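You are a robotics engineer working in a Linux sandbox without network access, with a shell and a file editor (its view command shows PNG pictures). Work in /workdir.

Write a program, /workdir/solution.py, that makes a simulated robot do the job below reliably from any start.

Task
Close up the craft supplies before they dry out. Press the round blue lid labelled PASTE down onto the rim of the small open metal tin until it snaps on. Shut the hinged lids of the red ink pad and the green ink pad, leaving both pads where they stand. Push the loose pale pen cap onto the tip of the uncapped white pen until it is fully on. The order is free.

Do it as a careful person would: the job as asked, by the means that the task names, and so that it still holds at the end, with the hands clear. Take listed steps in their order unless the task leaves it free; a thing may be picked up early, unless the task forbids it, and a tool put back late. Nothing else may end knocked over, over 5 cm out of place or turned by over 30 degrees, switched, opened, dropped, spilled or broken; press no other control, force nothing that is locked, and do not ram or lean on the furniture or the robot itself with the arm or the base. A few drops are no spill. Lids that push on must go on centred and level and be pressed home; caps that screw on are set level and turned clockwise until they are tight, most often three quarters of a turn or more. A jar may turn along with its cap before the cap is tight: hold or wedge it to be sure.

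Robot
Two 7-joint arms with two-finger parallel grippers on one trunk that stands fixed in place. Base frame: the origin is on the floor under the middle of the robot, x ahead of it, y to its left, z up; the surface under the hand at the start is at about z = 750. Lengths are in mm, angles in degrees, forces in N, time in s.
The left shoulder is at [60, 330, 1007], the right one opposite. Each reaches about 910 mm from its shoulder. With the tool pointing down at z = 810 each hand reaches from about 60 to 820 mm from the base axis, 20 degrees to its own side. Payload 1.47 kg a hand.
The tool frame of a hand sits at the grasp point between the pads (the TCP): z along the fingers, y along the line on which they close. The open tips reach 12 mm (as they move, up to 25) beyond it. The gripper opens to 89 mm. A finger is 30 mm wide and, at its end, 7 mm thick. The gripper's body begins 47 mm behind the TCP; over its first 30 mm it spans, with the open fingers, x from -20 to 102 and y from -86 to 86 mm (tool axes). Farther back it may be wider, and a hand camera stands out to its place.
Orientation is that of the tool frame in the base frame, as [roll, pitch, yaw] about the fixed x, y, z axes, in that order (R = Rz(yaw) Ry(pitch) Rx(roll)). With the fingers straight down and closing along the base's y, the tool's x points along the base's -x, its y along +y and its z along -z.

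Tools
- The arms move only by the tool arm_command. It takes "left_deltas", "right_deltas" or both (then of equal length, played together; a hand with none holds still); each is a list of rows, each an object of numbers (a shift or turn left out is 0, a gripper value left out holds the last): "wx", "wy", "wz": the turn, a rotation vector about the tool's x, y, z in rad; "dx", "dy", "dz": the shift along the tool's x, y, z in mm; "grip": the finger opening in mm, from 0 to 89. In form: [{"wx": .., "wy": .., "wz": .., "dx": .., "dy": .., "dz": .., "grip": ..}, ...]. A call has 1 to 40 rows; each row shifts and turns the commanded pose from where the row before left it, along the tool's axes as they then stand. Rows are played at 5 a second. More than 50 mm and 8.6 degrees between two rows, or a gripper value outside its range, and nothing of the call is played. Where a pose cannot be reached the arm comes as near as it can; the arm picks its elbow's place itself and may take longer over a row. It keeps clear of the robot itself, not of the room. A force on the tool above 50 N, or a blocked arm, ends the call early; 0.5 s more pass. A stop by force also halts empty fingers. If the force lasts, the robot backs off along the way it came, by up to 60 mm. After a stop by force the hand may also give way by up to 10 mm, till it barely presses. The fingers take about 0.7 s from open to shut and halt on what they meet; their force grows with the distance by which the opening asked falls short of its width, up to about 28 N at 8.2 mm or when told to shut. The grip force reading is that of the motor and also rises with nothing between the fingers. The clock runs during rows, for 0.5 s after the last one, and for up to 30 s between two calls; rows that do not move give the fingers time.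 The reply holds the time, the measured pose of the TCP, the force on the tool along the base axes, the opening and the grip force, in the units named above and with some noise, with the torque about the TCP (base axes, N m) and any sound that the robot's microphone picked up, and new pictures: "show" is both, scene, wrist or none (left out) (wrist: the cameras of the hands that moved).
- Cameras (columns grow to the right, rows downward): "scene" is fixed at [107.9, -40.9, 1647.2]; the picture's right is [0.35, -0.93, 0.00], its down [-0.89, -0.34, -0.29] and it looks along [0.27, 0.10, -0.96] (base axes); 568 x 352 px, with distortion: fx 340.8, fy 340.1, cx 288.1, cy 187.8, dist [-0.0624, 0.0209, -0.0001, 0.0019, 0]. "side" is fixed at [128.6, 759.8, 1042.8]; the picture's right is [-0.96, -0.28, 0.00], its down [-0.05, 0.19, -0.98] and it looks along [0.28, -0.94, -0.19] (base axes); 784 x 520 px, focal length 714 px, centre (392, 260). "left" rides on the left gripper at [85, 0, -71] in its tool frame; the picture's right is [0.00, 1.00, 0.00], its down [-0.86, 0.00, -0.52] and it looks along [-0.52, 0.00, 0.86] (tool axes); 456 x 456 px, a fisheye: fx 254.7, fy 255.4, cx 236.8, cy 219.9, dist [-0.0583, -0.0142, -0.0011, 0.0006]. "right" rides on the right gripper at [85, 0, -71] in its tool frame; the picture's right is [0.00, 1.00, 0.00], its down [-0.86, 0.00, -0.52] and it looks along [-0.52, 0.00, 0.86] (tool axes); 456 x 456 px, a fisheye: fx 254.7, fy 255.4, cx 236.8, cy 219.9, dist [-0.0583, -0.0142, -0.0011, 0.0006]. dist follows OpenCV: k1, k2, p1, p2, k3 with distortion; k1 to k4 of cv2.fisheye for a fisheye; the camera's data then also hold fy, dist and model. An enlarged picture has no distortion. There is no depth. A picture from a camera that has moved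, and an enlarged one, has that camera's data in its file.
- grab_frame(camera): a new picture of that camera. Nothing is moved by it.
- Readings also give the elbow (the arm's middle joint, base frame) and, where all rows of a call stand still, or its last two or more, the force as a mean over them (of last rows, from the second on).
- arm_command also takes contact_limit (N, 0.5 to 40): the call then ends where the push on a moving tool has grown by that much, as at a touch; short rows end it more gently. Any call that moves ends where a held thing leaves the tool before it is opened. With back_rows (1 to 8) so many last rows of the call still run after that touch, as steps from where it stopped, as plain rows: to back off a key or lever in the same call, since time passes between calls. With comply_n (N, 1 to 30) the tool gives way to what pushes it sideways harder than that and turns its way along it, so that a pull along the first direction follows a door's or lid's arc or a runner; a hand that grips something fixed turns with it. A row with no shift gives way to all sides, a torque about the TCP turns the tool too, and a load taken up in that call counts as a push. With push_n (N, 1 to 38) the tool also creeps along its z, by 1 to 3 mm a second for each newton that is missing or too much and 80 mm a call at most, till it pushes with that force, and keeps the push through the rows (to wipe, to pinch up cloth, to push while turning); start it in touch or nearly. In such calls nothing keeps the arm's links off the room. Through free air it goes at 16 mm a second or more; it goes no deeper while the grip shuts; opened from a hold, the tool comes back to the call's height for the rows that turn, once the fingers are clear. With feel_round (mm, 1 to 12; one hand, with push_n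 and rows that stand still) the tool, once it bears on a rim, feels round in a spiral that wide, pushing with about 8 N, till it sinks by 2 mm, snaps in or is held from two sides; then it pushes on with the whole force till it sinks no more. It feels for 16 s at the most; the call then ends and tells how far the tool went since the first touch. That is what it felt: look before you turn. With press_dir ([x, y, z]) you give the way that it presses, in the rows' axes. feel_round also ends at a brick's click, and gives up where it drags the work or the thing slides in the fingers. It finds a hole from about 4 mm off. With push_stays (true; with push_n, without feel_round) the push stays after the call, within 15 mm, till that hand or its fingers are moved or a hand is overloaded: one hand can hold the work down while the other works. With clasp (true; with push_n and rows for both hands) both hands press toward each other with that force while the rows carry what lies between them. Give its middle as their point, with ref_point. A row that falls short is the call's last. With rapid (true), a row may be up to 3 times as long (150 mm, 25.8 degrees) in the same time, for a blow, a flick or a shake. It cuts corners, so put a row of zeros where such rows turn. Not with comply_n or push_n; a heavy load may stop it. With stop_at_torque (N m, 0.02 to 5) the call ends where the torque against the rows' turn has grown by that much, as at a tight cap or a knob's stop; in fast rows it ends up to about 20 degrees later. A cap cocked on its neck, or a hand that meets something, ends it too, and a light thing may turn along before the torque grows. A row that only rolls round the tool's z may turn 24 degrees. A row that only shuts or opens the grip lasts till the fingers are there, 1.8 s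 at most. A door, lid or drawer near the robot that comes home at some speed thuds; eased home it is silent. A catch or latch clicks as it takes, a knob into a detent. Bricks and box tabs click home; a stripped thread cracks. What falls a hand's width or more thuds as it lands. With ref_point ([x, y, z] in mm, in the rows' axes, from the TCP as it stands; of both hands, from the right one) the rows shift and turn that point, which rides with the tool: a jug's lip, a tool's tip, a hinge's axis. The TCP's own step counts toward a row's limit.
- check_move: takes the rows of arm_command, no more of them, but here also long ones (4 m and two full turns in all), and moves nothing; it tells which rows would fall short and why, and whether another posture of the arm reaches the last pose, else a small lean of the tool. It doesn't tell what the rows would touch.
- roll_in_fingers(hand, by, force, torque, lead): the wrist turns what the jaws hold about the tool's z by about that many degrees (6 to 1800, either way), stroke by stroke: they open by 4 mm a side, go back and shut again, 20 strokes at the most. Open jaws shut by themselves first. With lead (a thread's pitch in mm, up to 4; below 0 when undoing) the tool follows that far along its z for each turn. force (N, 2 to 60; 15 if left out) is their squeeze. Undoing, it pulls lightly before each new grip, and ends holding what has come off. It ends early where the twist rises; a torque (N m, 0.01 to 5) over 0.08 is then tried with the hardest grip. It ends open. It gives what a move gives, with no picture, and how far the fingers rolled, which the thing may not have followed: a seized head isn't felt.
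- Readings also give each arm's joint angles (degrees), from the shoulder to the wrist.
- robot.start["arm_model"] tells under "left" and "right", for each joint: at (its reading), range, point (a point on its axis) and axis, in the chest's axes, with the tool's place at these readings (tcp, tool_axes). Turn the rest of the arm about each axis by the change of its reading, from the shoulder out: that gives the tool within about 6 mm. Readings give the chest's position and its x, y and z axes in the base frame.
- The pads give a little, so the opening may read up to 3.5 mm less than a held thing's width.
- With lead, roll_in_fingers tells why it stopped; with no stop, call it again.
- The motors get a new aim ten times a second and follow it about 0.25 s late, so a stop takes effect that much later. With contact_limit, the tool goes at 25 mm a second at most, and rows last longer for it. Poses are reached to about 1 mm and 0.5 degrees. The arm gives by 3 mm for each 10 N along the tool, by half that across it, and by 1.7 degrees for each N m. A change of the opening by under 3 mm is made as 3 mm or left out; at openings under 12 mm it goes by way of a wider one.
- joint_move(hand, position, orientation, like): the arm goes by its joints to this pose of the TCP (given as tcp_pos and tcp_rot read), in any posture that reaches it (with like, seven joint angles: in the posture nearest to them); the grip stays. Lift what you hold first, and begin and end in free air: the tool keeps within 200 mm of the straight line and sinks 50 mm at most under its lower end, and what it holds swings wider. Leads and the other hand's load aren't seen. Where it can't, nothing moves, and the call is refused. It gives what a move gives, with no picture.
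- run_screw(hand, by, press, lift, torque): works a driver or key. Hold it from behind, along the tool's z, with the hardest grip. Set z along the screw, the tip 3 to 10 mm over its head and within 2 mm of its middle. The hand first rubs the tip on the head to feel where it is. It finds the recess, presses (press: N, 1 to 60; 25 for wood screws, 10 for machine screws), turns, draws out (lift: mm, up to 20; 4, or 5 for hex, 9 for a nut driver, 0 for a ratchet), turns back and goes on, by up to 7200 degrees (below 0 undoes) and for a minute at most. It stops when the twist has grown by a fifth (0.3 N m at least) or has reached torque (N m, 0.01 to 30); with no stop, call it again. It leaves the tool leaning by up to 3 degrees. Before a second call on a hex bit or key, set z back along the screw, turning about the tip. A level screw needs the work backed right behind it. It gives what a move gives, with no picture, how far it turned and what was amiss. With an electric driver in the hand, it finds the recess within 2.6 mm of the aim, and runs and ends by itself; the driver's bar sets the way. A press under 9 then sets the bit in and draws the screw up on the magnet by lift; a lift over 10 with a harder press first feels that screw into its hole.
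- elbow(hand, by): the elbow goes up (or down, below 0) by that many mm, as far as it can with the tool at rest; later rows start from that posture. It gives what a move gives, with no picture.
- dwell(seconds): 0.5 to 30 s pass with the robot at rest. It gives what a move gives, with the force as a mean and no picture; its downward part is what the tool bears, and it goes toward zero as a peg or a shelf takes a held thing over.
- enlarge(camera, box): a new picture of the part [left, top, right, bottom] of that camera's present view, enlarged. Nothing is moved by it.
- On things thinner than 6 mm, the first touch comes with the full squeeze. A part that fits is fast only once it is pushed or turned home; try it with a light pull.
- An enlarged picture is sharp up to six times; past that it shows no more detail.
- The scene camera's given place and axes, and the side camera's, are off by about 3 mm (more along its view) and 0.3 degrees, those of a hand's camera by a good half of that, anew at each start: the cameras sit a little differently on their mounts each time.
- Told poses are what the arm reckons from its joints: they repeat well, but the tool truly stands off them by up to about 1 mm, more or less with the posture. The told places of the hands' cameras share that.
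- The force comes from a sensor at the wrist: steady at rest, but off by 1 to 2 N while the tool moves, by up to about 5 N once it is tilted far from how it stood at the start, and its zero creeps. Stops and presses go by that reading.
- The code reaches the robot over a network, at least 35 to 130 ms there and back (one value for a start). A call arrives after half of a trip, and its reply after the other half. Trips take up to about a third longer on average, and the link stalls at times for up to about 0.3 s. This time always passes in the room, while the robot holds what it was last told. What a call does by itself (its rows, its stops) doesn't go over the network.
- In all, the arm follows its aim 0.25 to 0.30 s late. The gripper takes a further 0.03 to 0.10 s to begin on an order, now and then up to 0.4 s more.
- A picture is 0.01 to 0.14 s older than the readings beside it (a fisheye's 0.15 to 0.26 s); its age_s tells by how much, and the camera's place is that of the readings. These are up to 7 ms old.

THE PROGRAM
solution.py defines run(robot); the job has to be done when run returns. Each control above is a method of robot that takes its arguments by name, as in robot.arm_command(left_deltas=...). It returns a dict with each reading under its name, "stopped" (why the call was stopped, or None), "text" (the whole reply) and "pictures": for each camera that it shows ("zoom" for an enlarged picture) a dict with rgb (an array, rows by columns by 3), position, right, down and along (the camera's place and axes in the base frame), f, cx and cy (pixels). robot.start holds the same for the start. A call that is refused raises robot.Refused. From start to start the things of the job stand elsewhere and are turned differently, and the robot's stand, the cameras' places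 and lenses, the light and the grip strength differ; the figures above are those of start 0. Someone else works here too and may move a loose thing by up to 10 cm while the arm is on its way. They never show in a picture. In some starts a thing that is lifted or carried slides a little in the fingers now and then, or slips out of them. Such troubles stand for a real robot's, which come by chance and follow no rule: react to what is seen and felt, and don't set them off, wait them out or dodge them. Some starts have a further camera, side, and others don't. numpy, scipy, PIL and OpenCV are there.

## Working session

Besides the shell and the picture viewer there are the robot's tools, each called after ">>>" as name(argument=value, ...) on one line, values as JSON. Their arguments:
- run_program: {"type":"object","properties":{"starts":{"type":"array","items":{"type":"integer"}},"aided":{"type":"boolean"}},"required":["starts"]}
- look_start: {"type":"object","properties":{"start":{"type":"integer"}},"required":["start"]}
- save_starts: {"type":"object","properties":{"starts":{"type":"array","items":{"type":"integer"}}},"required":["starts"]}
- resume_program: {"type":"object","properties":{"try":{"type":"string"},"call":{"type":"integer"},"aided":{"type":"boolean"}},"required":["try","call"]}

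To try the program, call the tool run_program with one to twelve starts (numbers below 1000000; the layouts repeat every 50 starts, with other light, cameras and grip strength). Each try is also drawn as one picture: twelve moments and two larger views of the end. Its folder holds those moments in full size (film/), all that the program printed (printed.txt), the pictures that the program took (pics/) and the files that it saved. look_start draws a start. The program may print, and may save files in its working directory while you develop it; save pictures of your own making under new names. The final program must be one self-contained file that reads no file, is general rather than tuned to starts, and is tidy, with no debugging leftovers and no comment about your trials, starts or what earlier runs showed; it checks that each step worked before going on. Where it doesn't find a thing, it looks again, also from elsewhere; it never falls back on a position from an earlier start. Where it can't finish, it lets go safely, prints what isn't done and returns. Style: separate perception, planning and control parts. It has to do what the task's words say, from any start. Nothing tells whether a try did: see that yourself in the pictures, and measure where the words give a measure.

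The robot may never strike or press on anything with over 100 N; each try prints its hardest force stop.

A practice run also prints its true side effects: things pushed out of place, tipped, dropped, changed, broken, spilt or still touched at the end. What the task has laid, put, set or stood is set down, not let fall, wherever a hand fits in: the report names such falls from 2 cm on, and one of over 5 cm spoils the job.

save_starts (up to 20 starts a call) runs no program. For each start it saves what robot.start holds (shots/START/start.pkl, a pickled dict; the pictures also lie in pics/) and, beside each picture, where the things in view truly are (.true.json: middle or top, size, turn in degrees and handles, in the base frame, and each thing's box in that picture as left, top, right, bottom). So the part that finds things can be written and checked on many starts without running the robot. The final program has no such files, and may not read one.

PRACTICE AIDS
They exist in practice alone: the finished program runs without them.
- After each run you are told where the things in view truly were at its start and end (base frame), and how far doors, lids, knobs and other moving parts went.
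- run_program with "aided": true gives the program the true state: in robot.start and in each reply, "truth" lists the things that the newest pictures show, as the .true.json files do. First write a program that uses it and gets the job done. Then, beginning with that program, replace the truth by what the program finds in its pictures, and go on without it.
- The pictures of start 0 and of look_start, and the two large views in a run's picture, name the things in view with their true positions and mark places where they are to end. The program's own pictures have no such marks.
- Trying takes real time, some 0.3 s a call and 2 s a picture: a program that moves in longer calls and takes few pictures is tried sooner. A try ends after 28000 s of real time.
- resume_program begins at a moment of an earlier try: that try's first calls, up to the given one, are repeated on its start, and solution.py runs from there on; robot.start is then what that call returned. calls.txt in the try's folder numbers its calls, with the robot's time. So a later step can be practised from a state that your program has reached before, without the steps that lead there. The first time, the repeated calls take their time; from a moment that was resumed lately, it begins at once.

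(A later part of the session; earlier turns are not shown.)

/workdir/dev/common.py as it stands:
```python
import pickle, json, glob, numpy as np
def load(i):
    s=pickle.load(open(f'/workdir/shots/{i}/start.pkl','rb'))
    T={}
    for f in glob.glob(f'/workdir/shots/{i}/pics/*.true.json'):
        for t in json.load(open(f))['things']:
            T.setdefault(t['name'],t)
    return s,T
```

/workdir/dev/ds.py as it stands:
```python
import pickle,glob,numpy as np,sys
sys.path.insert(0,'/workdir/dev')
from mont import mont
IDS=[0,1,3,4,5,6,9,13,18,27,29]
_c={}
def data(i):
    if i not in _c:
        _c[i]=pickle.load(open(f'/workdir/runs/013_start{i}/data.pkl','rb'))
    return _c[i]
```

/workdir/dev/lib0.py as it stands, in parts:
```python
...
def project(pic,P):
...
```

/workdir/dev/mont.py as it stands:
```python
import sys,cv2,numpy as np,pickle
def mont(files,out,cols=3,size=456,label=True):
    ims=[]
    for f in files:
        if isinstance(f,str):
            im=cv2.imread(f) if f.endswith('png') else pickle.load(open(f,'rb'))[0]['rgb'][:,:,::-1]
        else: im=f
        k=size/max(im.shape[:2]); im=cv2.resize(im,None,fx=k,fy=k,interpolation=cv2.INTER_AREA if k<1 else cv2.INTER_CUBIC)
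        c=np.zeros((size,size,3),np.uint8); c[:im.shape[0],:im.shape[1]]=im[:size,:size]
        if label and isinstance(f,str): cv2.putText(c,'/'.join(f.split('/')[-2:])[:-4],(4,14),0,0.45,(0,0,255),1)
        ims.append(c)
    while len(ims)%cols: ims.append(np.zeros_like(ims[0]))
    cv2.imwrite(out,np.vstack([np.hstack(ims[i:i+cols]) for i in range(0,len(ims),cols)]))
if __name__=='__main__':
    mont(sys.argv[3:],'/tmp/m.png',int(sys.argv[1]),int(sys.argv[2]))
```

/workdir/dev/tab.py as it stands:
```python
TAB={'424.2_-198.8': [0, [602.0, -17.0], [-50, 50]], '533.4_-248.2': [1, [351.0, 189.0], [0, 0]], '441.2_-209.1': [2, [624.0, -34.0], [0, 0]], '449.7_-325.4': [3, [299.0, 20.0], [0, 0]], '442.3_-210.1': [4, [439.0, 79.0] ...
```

View /tmp/m.png

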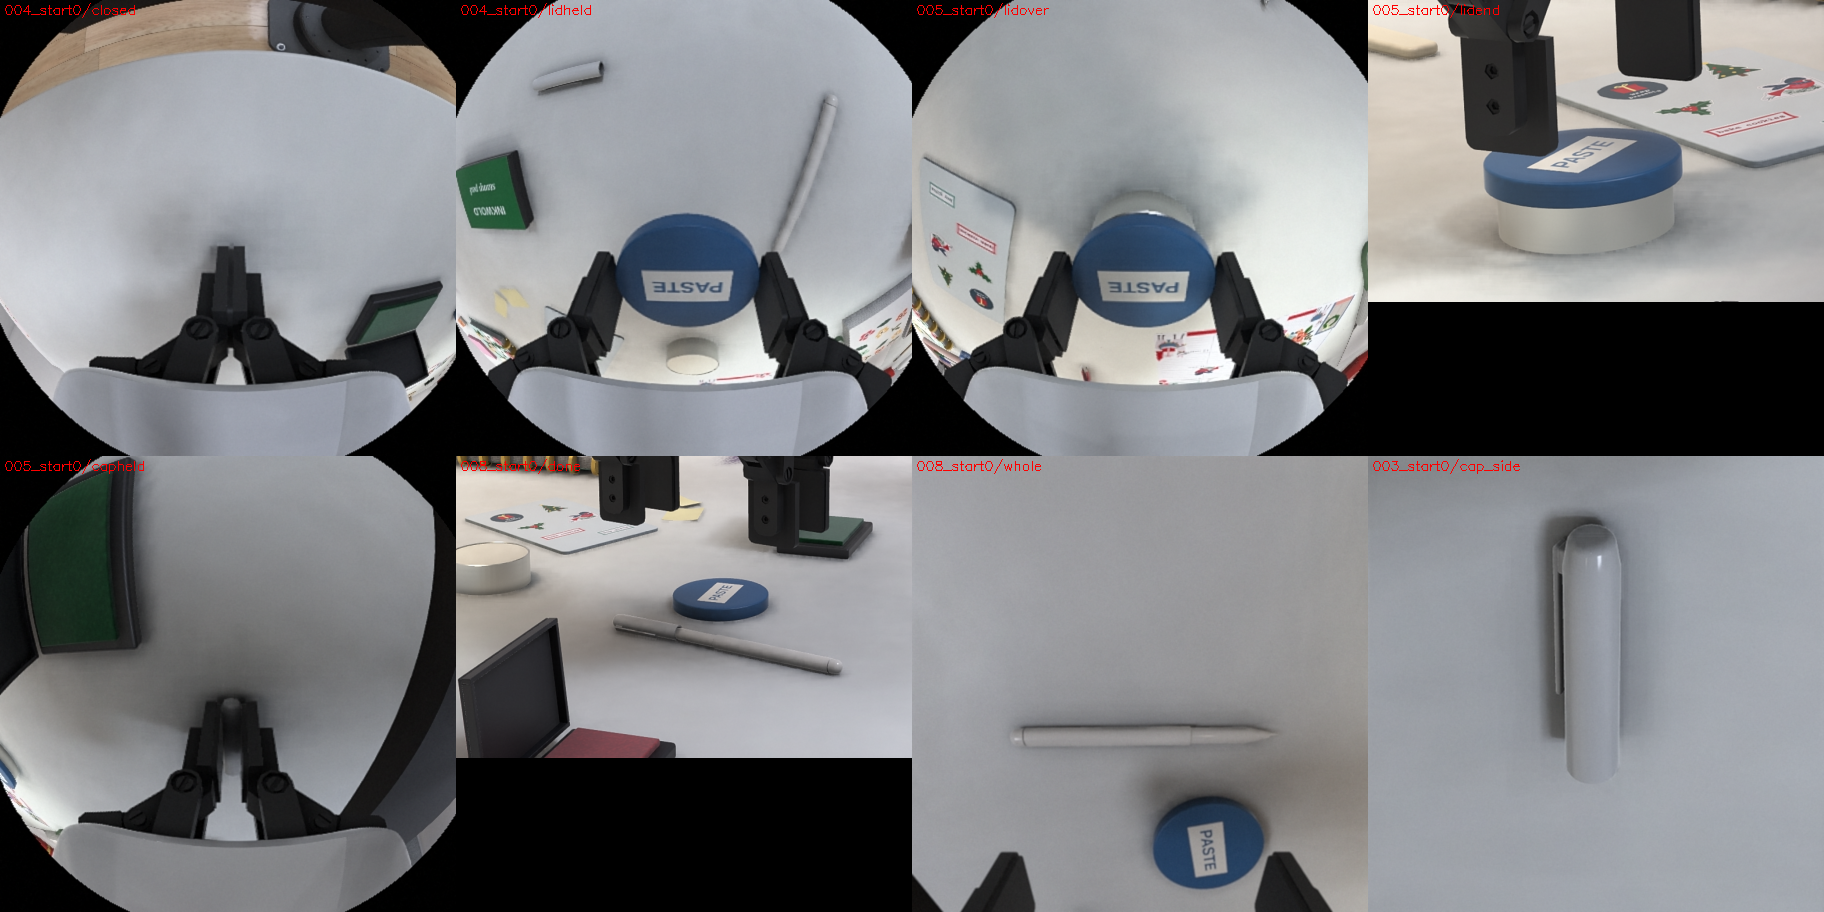

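```bash
cd /workdir; cat > dev/o1.py <<'E'
import sys; sys.path.insert(0,'/workdir/dev')
from ds import *; from lib0 import project; import cv2
def ortho(pic,x0,x1,y0,y1,z,s=1.):
    X,Y=np.meshgrid(np.arange(x0,x1,s),np.arange(y0,y1,s),indexing='ij')
    uv=project(pic,np.stack([X,Y,np.full_like(X,z)],-1)).astype('f4')
    return cv2.remap(pic['rgb'],uv[...,0],uv[...,1],cv2.INTER_LINEAR)[:,:,::-1]
if __name__=='__main__':
    ims=[]
    for i in (0,6,9,13,18,27):
        _,o,T=data(i)
        a=ortho(o['s1'],330,900,-500,0,755); b=ortho(o['s3'],330,900,0,500,755)
        c=ortho(o['s0'],150,330,-500,0,755); d=ortho(o['s2'],150,330,0,500,755)
        ims.append(np.vstack([np.hstack([c,d]),np.hstack([a,b])]))
    cv2.imwrite('/tmp/m.png',cv2.resize(np.vstack([np.hstack(ims[:3]),np.hstack(ims[3:])]),None,fx=.66,fy=.66,interpolation=cv2.INTER_AREA))
E
python3 dev/o1.py
```

```text
(no output)
```

View /tmp/m.png

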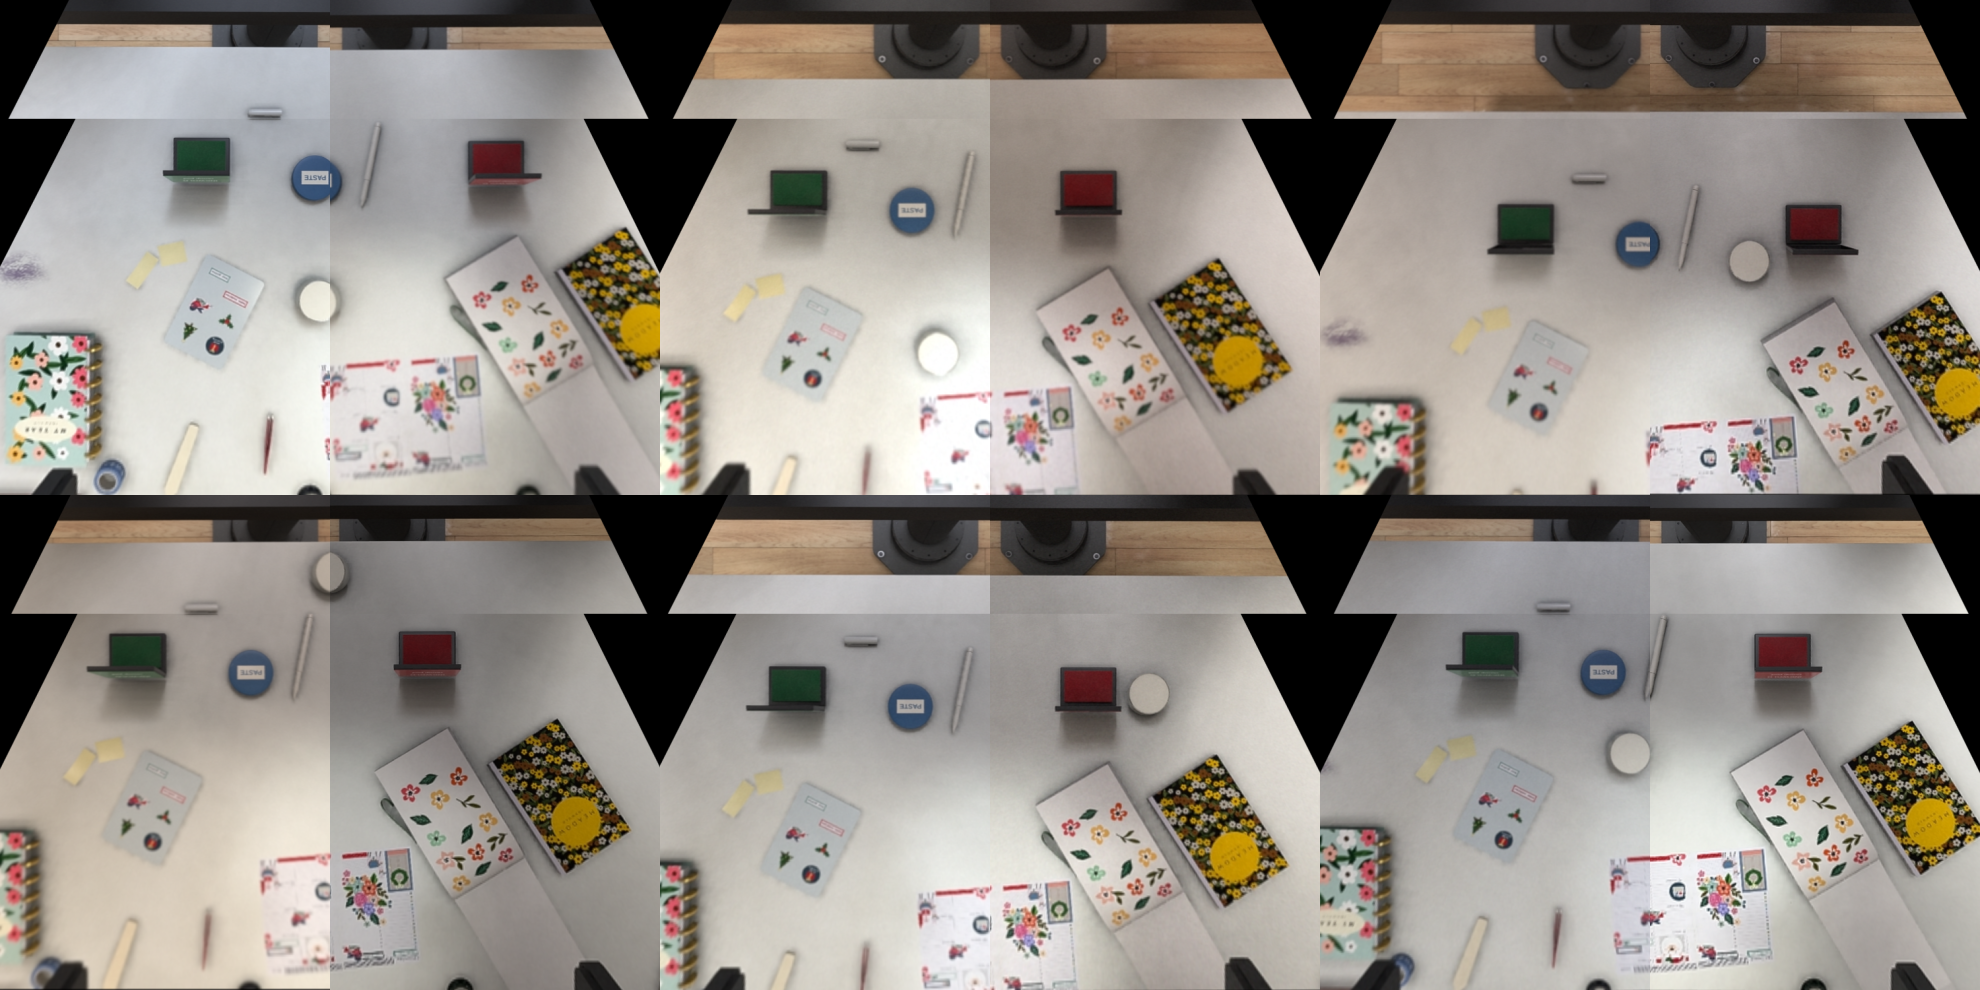

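```bash
cd /workdir; cat > /tmp/a.py <<'E'
import sys; sys.path.insert(0,'/workdir/dev')
from ds import *; import cv2
r1=np.hstack([data(i)[1]['cap']['rgb'][80:420,150:310,::-1] for i in IDS])
r2=np.hstack([data(i)[1]['pen']['rgb'][70:456,150:310,::-1] for i in IDS])
r3=np.hstack([cv2.resize(data(i)[1]['tin']['rgb'][80:420,60:400,::-1],(160,160),interpolation=cv2.INTER_AREA) for i in IDS])
cv2.imwrite('/tmp/m.png',np.vstack([r1,r2,r3]))
E
python3 /tmp/a.py
```

```text
(no output)
```

View /tmp/m.png

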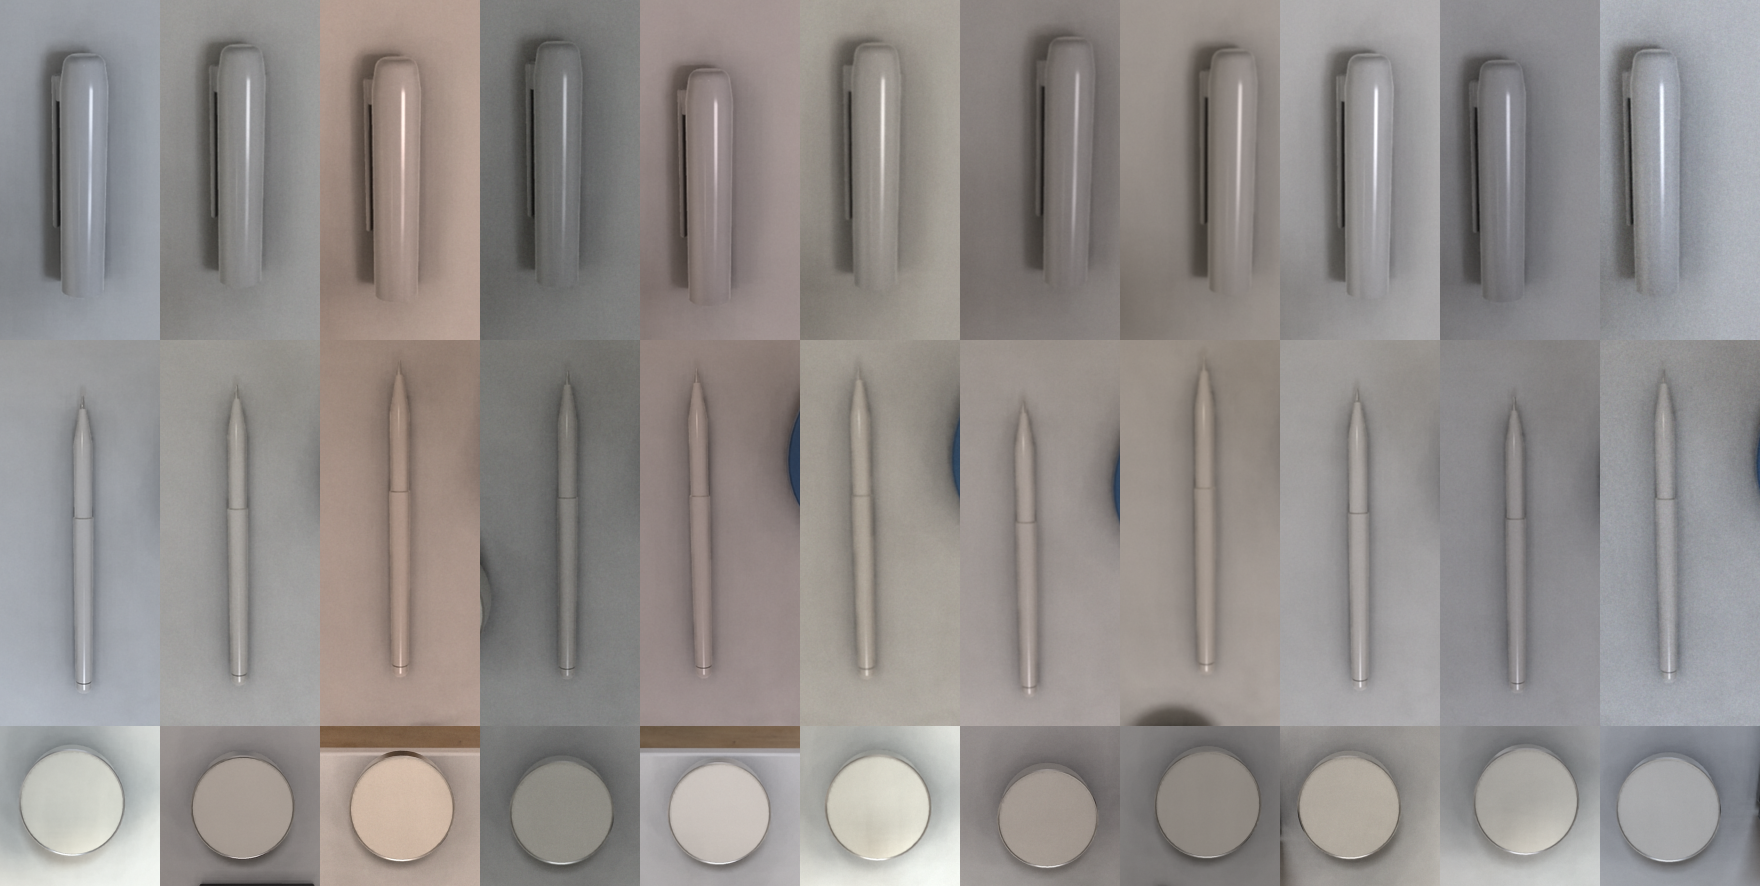

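```bash
cd /workdir; cat > /tmp/a.py <<'E'
import sys; sys.path.insert(0,'/workdir/dev')
from ds import *; import cv2; from lib0 import project
ims=[]
for i,h in ((1,'left'),(13,'right')):
    z=data(i)[1]['fingers_'+h]; p,R=z['tcp']; w=z['w']; print(w,(z['position']-p)@R,z['along']@R,z['right']@R)
    im=cv2.resize((255*(z['rgb'][90:340]/255.)**0.5).astype('u1')[:,:,::-1].copy(),None,fx=3,fy=3,interpolation=cv2.INTER_CUBIC)
    for s in (-1,1):
        for x,zz in [(15,12),(-15,12),(15,-30),(-15,-30)]:
            u,v=project(z,p+R@[x,s*w/2,zz]); cv2.circle(im,(int(u*3+1),int((v-90)*3+1)),2,(0,0,255),-1)
        u,v=project(z,p+R@[15,s*(w/2+7),12]); cv2.circle(im,(int(u*3+1),int((v-90)*3+1)),2,(0,255,0),-1)
    ims.append(im[:600])
cv2.imwrite('/tmp/m.png',np.vstack(ims))
E
python3 /tmp/a.py
```

```text
88.8 [ 84.82309118  -0.17703756 -70.45247945] [-5.17594088e-01 -1.93301320e-04  8.55598897e-01] [-0.00279441  1.00000407 -0.00145955]
88.8 [ 84.09865018  -1.09391401 -70.79661284] [-0.51640777 -0.00100964  0.85630874] [-1.65466646e-03  1.00001123e+00  2.09310646e-04]
```

View /tmp/m.png

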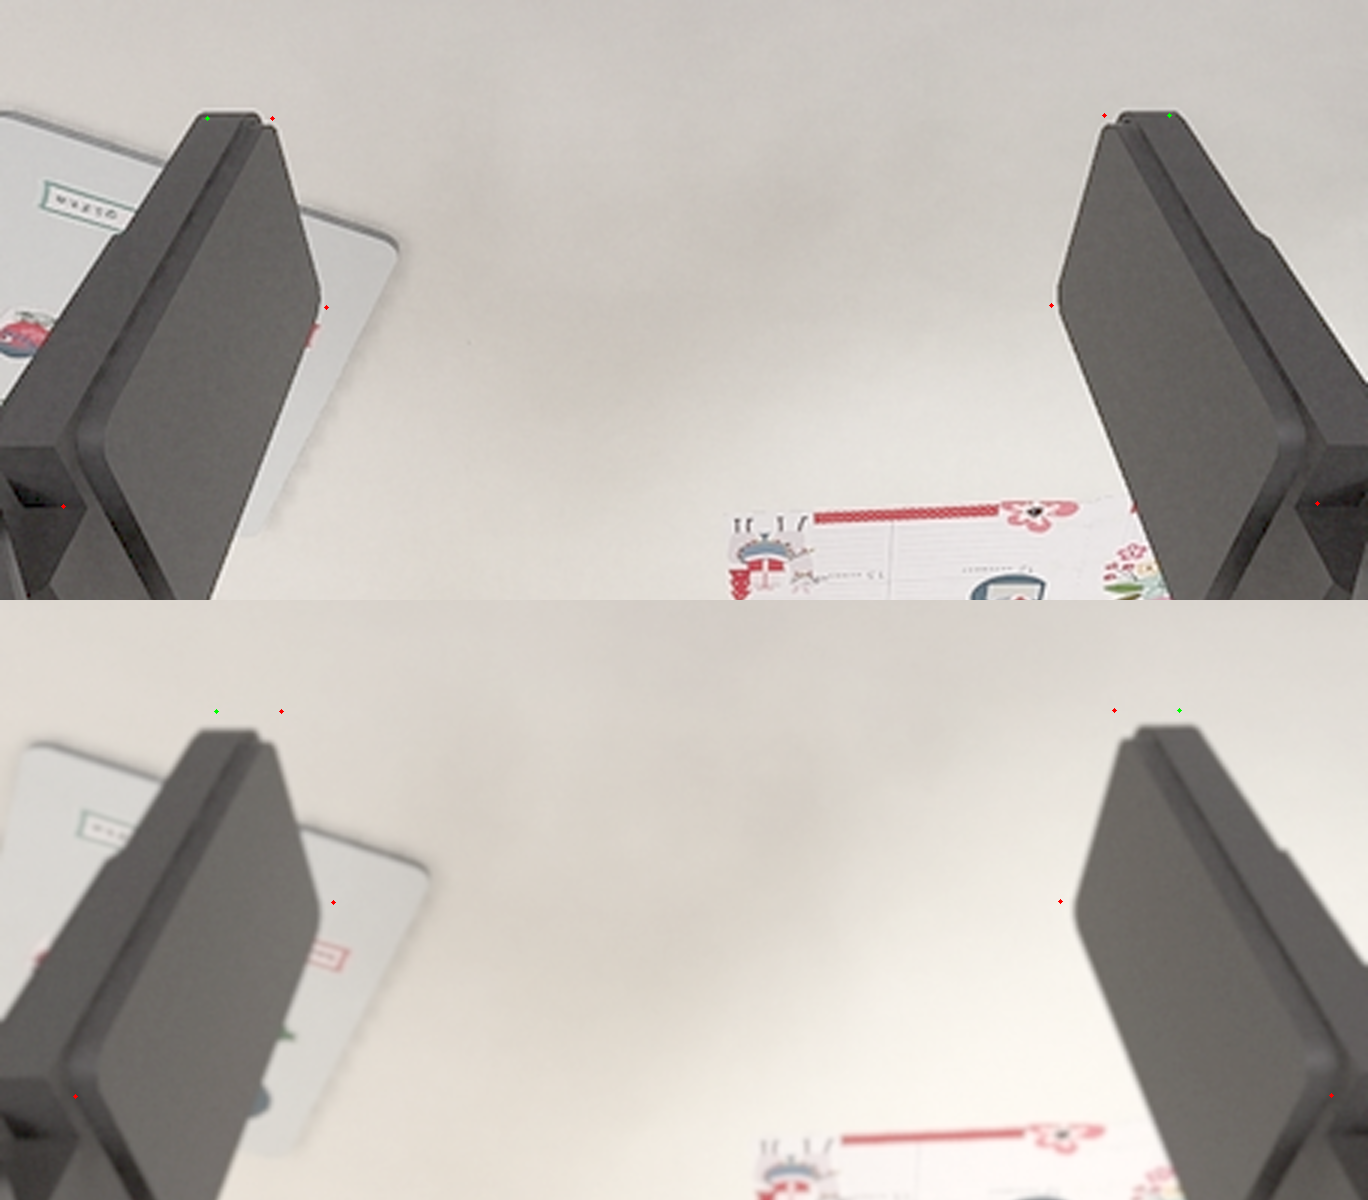

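```bash
cd /workdir; cat > /tmp/a.py <<'E'
import sys; sys.path.insert(0,'/workdir/dev')
from ds import *; import cv2; from lib0 import project
np.set_printoptions(precision=2,suppress=True,linewidth=200)
for i in IDS[:5]:
    for h in ('left','right'):
        A=np.array([np.r_[(z['position']-z['tcp'][0])@z['tcp'][1],np.degrees(z['along']@z['tcp'][1])[:2]] for z in data(i)[1].values() if z['hand']==h])
        print(i,h,A.mean(0),A.std(0))
E
python3 /tmp/a.py
```

```text
0 left [ 85.29  -0.38 -70.55 -29.71  -0.01] [0.14 0.08 0.06 0.01 0.03]
0 right [ 85.53  -0.52 -70.89 -29.66  -0.02] [0.29 0.81 0.08 0.04 0.03]
1 left [ 84.71  -0.02 -70.54 -29.66  -0.03] [0.12 0.13 0.07 0.01 0.03]
1 right [ 84.47  -0.31 -70.91 -29.67  -0.06] [0.79 0.49 0.16 0.03 0.03]
3 left [ 84.99   0.31 -70.45 -29.65  -0.02] [0.13 0.36 0.15 0.01 0.02]
3 right [ 84.85   0.56 -70.99 -29.6   -0.  ] [0.37 0.76 0.13 0.03 0.03]
4 left [ 84.94   0.35 -70.49 -29.65  -0.02] [0.05 0.4  0.08 0.03 0.05]
4 right [ 84.88   0.36 -71.14 -29.63  -0.  ] [0.28 0.98 0.1  0.06 0.07]
5 left [ 85.36   0.35 -70.41 -29.65  -0.01] [0.25 0.15 0.25 0.03 0.03]
5 right [ 85.4    0.58 -70.96 -29.65   0.01] [0.87 0.47 0.1  0.02 0.02]
```

```bash
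cd /workdir; cat > /tmp/a.py <<'E'
import sys; sys.path.insert(0,'/workdir/dev')
from ds import *; import cv2; from lib0 import project
from scipy.spatial.transform import Rotation as Rot
np.set_printoptions(precision=2,suppress=True,linewidth=200)
for i in IDS[1:4]:
    for k,z in data(i)[1].items():
        p,R=z['tcp']; 
        C=np.array([z['right'],z['down'],z['along']]).T; N=R@np.array([[0,1,0],[-0.8559,0,-0.5171],[-0.5171,0,0.8559]]).T
        print(i,z['hand'][0],'%-14s'%k,z['position']-p-R@[85,0,-71],(z['position']-p)@R-[85,0,-71],np.degrees(Rot.from_matrix(C@N.T).as_rotvec()))
from common import load
for i in range(4):
    s,T=load(i)
    for h in ('left','right'):
        z=s['pictures'][h]; p=np.array(s[h+'_tcp_pos']); R=Rot.from_euler('xyz',s[h+'_tcp_rot'],degrees=True).as_matrix()
        print(i,h,(z['position']-p)@R)
E
python3 /tmp/a.py
```

```text
1 r s0             [ 1.15 -0.32 -0.3 ] [-1.15 -0.32  0.31] [ 0.09  0.01 -0.16]
1 r s1             [ 1.05 -0.1   0.2 ] [-1.05 -0.1  -0.21] [ 0.02 -0.08 -0.17]
1 r green          [ 1.05 -0.3   0.  ] [-1.05 -0.3  -0.01] [ 0.07 -0.07 -0.16]
1 r lid            [ 0.85 -0.2  -0.1 ] [-0.85 -0.2   0.09] [ 0.03 -0.08 -0.16]
1 r fingers_right  [ 0.85 -0.2  -0.1 ] [-0.85 -0.2   0.09] [ 0.03 -0.08 -0.16]
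1 r cap            [ 1.4 -0.1 -0.1] [ 0.11 -1.4   0.1 ] [ 0.07 -0.02 -0.11]
1 r pen            [ 1.05 -0.57 -0.25] [1.15 0.33 0.25] [ 0.06  0.01 -0.12]
1 l s2             [ 0.18 -0.08 -0.45] [-0.18 -0.08  0.45] [ 0.07 -0.05 -0.16]
1 l s3             [ 0.38  0.12 -0.45] [-0.38  0.12  0.45] [ 0.1  -0.03 -0.17]
1 l red            [ 0.48  0.02 -0.45] [-0.48  0.02  0.45] [ 0.08 -0.05 -0.16]
1 l tin            [ 0.38  0.15 -0.35] [-0.38  0.15  0.35] [-0.01 -0.05 -0.15]
1 l lid2           [ 0.18 -0.18 -0.55] [-0.18 -0.18  0.55] [ 0.08 -0.03 -0.15]
1 l fingers_left   [ 0.18 -0.18 -0.55] [-0.18 -0.18  0.55] [ 0.08 -0.03 -0.16]
3 r s0             [-0.25  1.08  0.2 ] [ 0.25  1.08 -0.2 ] [ 0.02  0.04 -0.02]
3 r s1             [ 0.05  1.08 -0.1 ] [-0.05  1.08  0.1 ] [-0.03  0.05 -0.01]
3 r green          [ 0.15  0.88 -0.  ] [-0.15  0.88  0.  ] [-0.03  0.05  0.  ]
3 r lid            [-0.05  0.98 -0.1 ] [0.05 0.98 0.1 ] [ 0.01  0.06 -0.01]
3 r fingers_right  [-0.05  0.98 -0.  ] [0.05 0.98 0.  ] [ 0.01  0.06 -0.01]
3 r cap            [ 0.   1.  -0.2] [-1.   -0.01  0.2 ] [ 0.02 -0.02 -0.01]
3 r pen            [0.05 1.1  0.15] [-0.18 -1.09 -0.15] [-0.03  0.03  0.05]
3 l s2             [-0.2   0.45 -0.5 ] [0.2  0.45 0.5 ] [ 0.01 -0.03 -0.03]
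3 l s3             [-0.    0.45 -0.3 ] [-0.    0.45  0.3 ] [ 0.01 -0.02 -0.03]
3 l red            [ 0.08  0.5  -0.75] [ 0.08 -0.49  0.75] [-0.01  0.05 -0.  ]
3 l tin            [-0.02  0.55 -0.45] [0.02 0.55 0.45] [-0.03 -0.02 -0.02]
3 l lid2           [ 0.18  0.45 -0.65] [-0.18  0.45  0.65] [-0.02 -0.03 -0.02]
3 l fingers_left   [ 0.18  0.45 -0.65] [-0.18  0.45  0.65] [-0.02 -0.03 -0.02]
4 r s0             [0.  0.9 0. ] [0.  0.9 0. ] [-0.08 -0.08  0.03]
4 r s1             [0.2 1.1 0.1] [-0.2  1.1 -0.1] [-0.08 -0.06  0.04]
4 r green          [0.25 1.06 0.2 ] [ 0.26 -1.05 -0.2 ] [-0.13 -0.08  0.03]
4 r lid            [0.08 1.3  0.25] [-0.07  1.3  -0.25] [-0.07 -0.05  0.01]
4 r fingers_right  [0.08 1.3  0.25] [-0.07  1.3  -0.25] [-0.07 -0.05  0.01]
4 r cap            [0.   0.72 0.15] [-0.72 -0.01 -0.15] [-0.09 -0.04  0.03]
4 r pen            [0.21 1.03 0.  ] [-0.01 -1.05 -0.  ] [-0.08 -0.07  0.05]
4 l s2             [ 0.12  0.33 -0.55] [-0.12  0.33  0.55] [-0.09 -0.01  0.1 ]
4 l s3             [ 0.12  0.43 -0.45] [-0.12  0.43  0.45] [-0.08 -0.03  0.09]
4 l red            [-0.02  0.5  -0.65] [-0.02 -0.5   0.65] [-0.06 -0.03  0.07]
4 l tin            [ 0.1   0.64 -0.4 ] [-0.1   0.64  0.4 ] [-0.08 -0.06  0.02]
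4 l lid2           [-0.   0.6 -0.5] [-0.   0.6  0.5] [-0.08 -0.04  0.02]
4 l fingers_left   [-0.   0.6 -0.5] [-0.   0.6  0.5] [-0.08 -0.04  0.01]
0 left [ 85.2  -0.2 -70.5]
0 right [ 85.32  -0.7  -71.05]
1 left [ 84.6   0.  -70.5]
1 right [ 84.   -0.4 -71. ]
2 left [ 85.6  -0.1 -70.5]
2 right [ 86.38  -0.4  -71.45]
3 left [ 85.1    0.35 -70.7 ]
3 right [ 85.26   0.75 -71.  ]
```

```bash
mkdir -p /workdir/src; cd /workdir; cat > dev/c1.py <<'E'
import sys; sys.path.insert(0,'/workdir/dev')
from ds import *; import cv2
from scipy.optimize import least_squares
from scipy.ndimage import map_coordinates, gaussian_filter1d
np.set_printoptions(precision=2,suppress=True,linewidth=200)
CA=np.array([[0,1,0],[-0.8559,0,-0.5171],[-0.5171,0,0.8559]]).T
def proj(z,P,d):
    q=(P-np.array([85,0,-71.])-d)@CA
    return np.array([z['cx'],z['cy']])-0.5+z['f']*q[...,:2]/q[...,2:]
SEG=[((15,3.5,12),(15,6.5,12)),((10,0.3,12),(-10,0.3,12)),((-15,0.3,7),(-15,0.3,-15)),((15,7.6,9),(15,7.6,3))]
def model(w):
    P=[];T=[];K=[]
    for s in (-1,1):
        for k,(a,b) in enumerate(SEG):
            a=np.array(a,float);b=np.array(b,float)
            for t in np.linspace(0,1,8):
                p=a+(b-a)*t; p[1]=s*(p[1]+w/2); P.append(p); v=(b-a)*[1,s,1]; T.append(v/np.linalg.norm(v)*s*(1,-1,-1,1)[k]); K.append(k)
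    return np.array(P),np.array(T),np.array(K)
res=[]
for i in IDS:
    for h in ('left','right'):
        z=data(i)[1]['fingers_'+h]; g=z['rgb'].astype('f4').mean(2)
        P,T,K=model(z['w']); d=np.zeros(3)
        for reach in (10,4):
            uv=proj(z,P,d); t=proj(z,P+T*.1,d)-uv; n=np.c_[t[:,1],-t[:,0]]; n/=np.linalg.norm(n,axis=1)[:,None]
            s=np.arange(-reach,reach+.01,.25)
            pts=uv[:,None]+s[None,:,None]*n[:,None]
            pr=map_coordinates(g,[pts[...,1],pts[...,0]],order=1)
            gr=gaussian_filter1d(pr,3,axis=1,order=1); o=s[gr.argmax(1)]; tgt=uv+o[:,None]*n
            f=lambda d:((proj(z,P,d)-tgt)*n).sum(1)
            r=least_squares(f,d,loss='soft_l1',f_scale=.5); d=r.x
        res.append(np.r_[d,[r.fun[K==k].mean() for k in range(4)]])
        print(i,h,res[-1],r.fun.std().round(2))
res=np.array(res); print(res.mean(0),res.std(0))
E
python3 dev/c1.py
```

```text
0 left [ 1.91 -2.32 -0.71  0.25 -0.38  0.19 -0.16] 0.28
0 right [ 0.12  2.39  2.29  0.29 -0.48 -0.07 -0.44] 0.36
1 left [-0.78 -0.47  0.28  0.25 -0.37 -0.23 -0.53] 0.33
1 right [ 2.34 -0.33 -0.3   0.27 -0.47  0.05 -0.31] 0.32
3 left [-1.32 -0.56  2.6   0.34 -0.44 -0.16 -0.5 ] 0.39
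3 right [-0.04 -0.15  2.56  0.33 -0.4  -0.03 -0.39] 0.36
4 left [ 0.66 -1.03  2.85  0.3  -0.45  0.24 -0.17] 0.33
4 right [ 0.71 -0.82  0.59  0.26 -0.42  0.03 -0.31] 0.3
5 left [-1.57  0.71  0.73  0.31 -0.43  0.03 -0.27] 0.34
5 right [ 0.96  0.54 -0.23  0.3  -0.37 -0.14 -0.34] 0.42
6 left [-0.28  0.63  3.66  0.3  -0.46  0.18 -0.2 ] 0.33
6 right [-1.38 -0.92  2.24  0.31 -0.38  0.24 -0.12] 0.33
9 left [ 1.    0.13 -3.09  0.32 -0.46 -0.09 -0.44] 0.38
9 right [-0.29 -0.72  2.21  0.3  -0.4   0.23 -0.13] 0.33
13 left [-1.22 -0.29  4.27  0.64 -0.42 -0.3  -0.3 ] 0.77
13 right [-0.98 -1.42  2.93  0.43 -0.28  0.06 -0.1 ] 0.54
18 left [ 0.95  0.9  -0.44  0.28 -0.46  0.01 -0.36] 0.31
18 right [ 0.66 -0.35  3.38  0.33 -0.45  0.12 -0.24] 0.37
27 left [ 0.65 -0.32  1.4   0.3  -0.5  -0.1  -0.52] 0.35
27 right [-1.83  1.35  3.22  0.28 -0.4   0.02 -0.31] 0.32
29 left [-0.09  0.53  1.54  0.28 -0.47  0.1  -0.26] 0.32
29 right [-2.3  -0.33  3.96  0.3  -0.38  0.01 -0.3 ] 0.36
[-0.1  -0.13  1.63  0.32 -0.42  0.02 -0.31] [1.2  0.98 1.8  0.08 0.05 0.15 0.12]
```

```bash
cd /workdir; cat >> dev/c1.py <<'E'
print('-----')
obs=[]
for (i,h),d in zip([(i,h) for i in IDS for h in ('left','right')],res[:,:3]):
    z=data(i)[1]['fingers_'+h]; g=z['rgb'].astype('f4').mean(2)
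    P,T,K=model(z['w']); uv=proj(z,P,d); t=proj(z,P+T*.1,d)-uv; n=np.c_[t[:,1],-t[:,0]]; n/=np.linalg.norm(n,axis=1)[:,None]
    s=np.arange(-4,4.01,.1); pts=uv[:,None]+s[None,:,None]*n[:,None]
    gr=gaussian_filter1d(map_coordinates(g,[pts[...,1],pts[...,0]],order=1),8,axis=1,order=1)
    obs.append((z,uv+s[gr.argmax(1)][:,None]*n,n))
def setseg(m):
    SEG[:]=[((15,3.5,12+m[0]),(15,6.5,12+m[0])),((10,m[1],12),(-10,m[2],12)),((-15,m[3],7),(-15,m[4],-15)),((15,m[5],9),(15,m[5],3))]
def F(x):
    setseg(x[:6]); D=x[6:].reshape(-1,3)
    return np.concatenate([((proj(z,model(z['w'])[0],d)-t)*n).sum(1) for (z,t,n),d in zip(obs,D)]+[D.mean(0)[[0,2]]*200])
r=least_squares(F,np.r_[0,.3,.3,.3,.3,7.6,(res[:,:3]-res[:,:3].mean(0)).ravel()],loss='soft_l1',f_scale=.3)
print(r.x[:6],np.median(np.abs(r.fun))); print(r.x[6:].reshape(-1,3).std(0),np.corrcoef(r.x[6:].reshape(-1,3).T))
E
python3 dev/c1.py | sed -n '/-----/,$p'
```

```text
-----
[-1.68  1.04  1.07  0.36  0.35  7.78] 0.1331388513338641
[1.2  0.99 1.83] [[ 1.   -0.16 -0.63]
 [-0.16  1.    0.03]
 [-0.63  0.03  1.  ]]
```

```bash
cd /workdir; cat > dev/p1.py <<'E'
import sys; sys.path.insert(0,'/workdir/dev')
from ds import *; import cv2,time
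from scipy import ndimage
from scipy.optimize import least_squares
np.set_printoptions(precision=2,suppress=True,linewidth=200)
CA=np.array([[0,1,0],[-0.8559,0,-0.5171],[-0.5171,0,0.8559]]).T
def heading(a): a=np.radians(a); return np.array([np.cos(a),np.sin(a),0.])
class View:
    def __init__(s,z,mount):
        p,R=z['tcp']; s.o=p+R@mount; s.A=R@CA; s.f=z['f']; s.c=np.array([z['cx'],z['cy']])-.5
        rgb=z['rgb'].astype('f4')+4; g=rgb.mean(2); s.rgb=rgb/np.median(rgb[g>=np.median(g)],axis=0); s.z=z
    def project(s,P):
        q=(P-s.o)@s.A; return s.c+s.f*q[...,:2]/q[...,2:]
    def flat(s,img,c,yaw,half,res):
        a=np.arange(-int(half[0]/res),int(half[0]/res)+1)*res; b=np.arange(-int(half[1]/res),int(half[1]/res)+1)*res
        P=c+a[None,:,None]*heading(yaw)+b[:,None,None]*heading(yaw+90)
        uv=s.project(P).astype('f4'); k=res*s.f/((c-s.o)@s.A[:,2])
        if k>1.2: img=cv2.GaussianBlur(img,(0,0),0.4*k)
        ok=(uv>0).all(-1)&(uv[...,0]<455)&(uv[...,1]<min(455,s.c[1]+s.f*.14))
        return cv2.remap(img,uv,None,cv2.INTER_LINEAR,borderMode=cv2.BORDER_REPLICATE),ok,P
SEG=[((15,3.5,10.3),(15,6.5,10.3)),((-10,1.05,12),(10,1.05,12)),((-15,.35,-15),(-15,.35,7)),((15,7.8,9),(15,7.8,3))]
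def calib(z):
    P=[];T=[]
    for sg in (-1,1):
        for a,b in SEG:
            a=np.array(a,float);b=np.array(b,float)
            for t in np.linspace(0,1,8):
                p=a+(b-a)*t; p[1]=sg*(p[1]+z['w']/2); P.append(p); v=(b-a)*[1,sg,1]; T.append(v/np.linalg.norm(v)*sg)
    P=np.array(P);T=np.array(T); g=z['rgb'].astype('f4').mean(2); d=np.array([85,0,-71.])
    def proj(P,d): q=(P-d)@CA; return np.array([z['cx'],z['cy']])-0.5+z['f']*q[...,:2]/q[...,2:]
    for reach in (14,6,3):
        uv=proj(P,d); t=proj(P+T*.1,d)-uv; n=np.c_[t[:,1],-t[:,0]]; n/=np.linalg.norm(n,axis=1)[:,None]
        s=np.arange(-reach,reach+.01,.25); pts=uv[:,None]+s[None,:,None]*n[:,None]
        gr=ndimage.gaussian_filter1d(ndimage.map_coordinates(g,[pts[...,1],pts[...,0]],order=1),3,axis=1,order=1); tgt=uv+s[gr.argmax(1)][:,None]*n
        d=least_squares(lambda d:((proj(P,d)-tgt)*n).sum(1),d,loss='soft_l1',f_scale=.5).x
    return d
_m={}
def view(i,tag):
    z=data(i)[1][tag]; k=(i,z['hand'])
    if k not in _m: _m[k]=calib(data(i)[1]['fingers_'+z['hand']])
    return View(z,_m[k])
exec(open('/workdir/dev/tab.py').read())
def truth(i):
    _,tin,off=[v for v in TAB.values() if v[0]==i][0]; o=np.array(off+[0.])
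    return dict(tin=np.array(tin+[772.]),lid=o+[470,-70,759],pen=o+[446,7.3,754.5],cap=o+[371,-145,755],red=o+[440,200,763],green=o+[440,-240,763])
if __name__=='__main__':
    A=[];B=[]
    for i in IDS:
        v=view(i,'pen'); im,ok,_=v.flat(np.log(v.rgb.mean(2)),truth(i)['pen'],-12,(80,12),.125); A.append(im-np.median(im))
        v=view(i,'cap'); im,ok,_=v.flat(np.log(v.rgb.mean(2)),truth(i)['cap'],90,(36,12),.125); B.append(im-np.median(im))
    ims=[np.hstack([a,b]) for a,b in zip(A,B)][:6]+[np.hstack([np.mean(A,0),np.mean(B,0)])]
    im=cv2.cvtColor(np.clip(170+350*np.vstack(ims),0,255).astype('u1'),cv2.COLOR_GRAY2BGR)
    for k in range(7):
        for x in range(-70,71,10): cv2.line(im,(640+8*x,193*k),(640+8*x,193*k+(25 if x==0 else 12)),(0,0,255),1)
        for x in range(-30,31,5): cv2.line(im,(1281+288+8*x,193*k),(1281+288+8*x,193*k+(25 if x==0 else 12)),(0,0,255),1)
        for x in (0,1270,1840): cv2.line(im,(x,193*k+96),(x+20,193*k+96),(0,0,255),1)
    cv2.imwrite('/tmp/m.png',im)
E
python3 dev/p1.py
```

```text
(no output)
```

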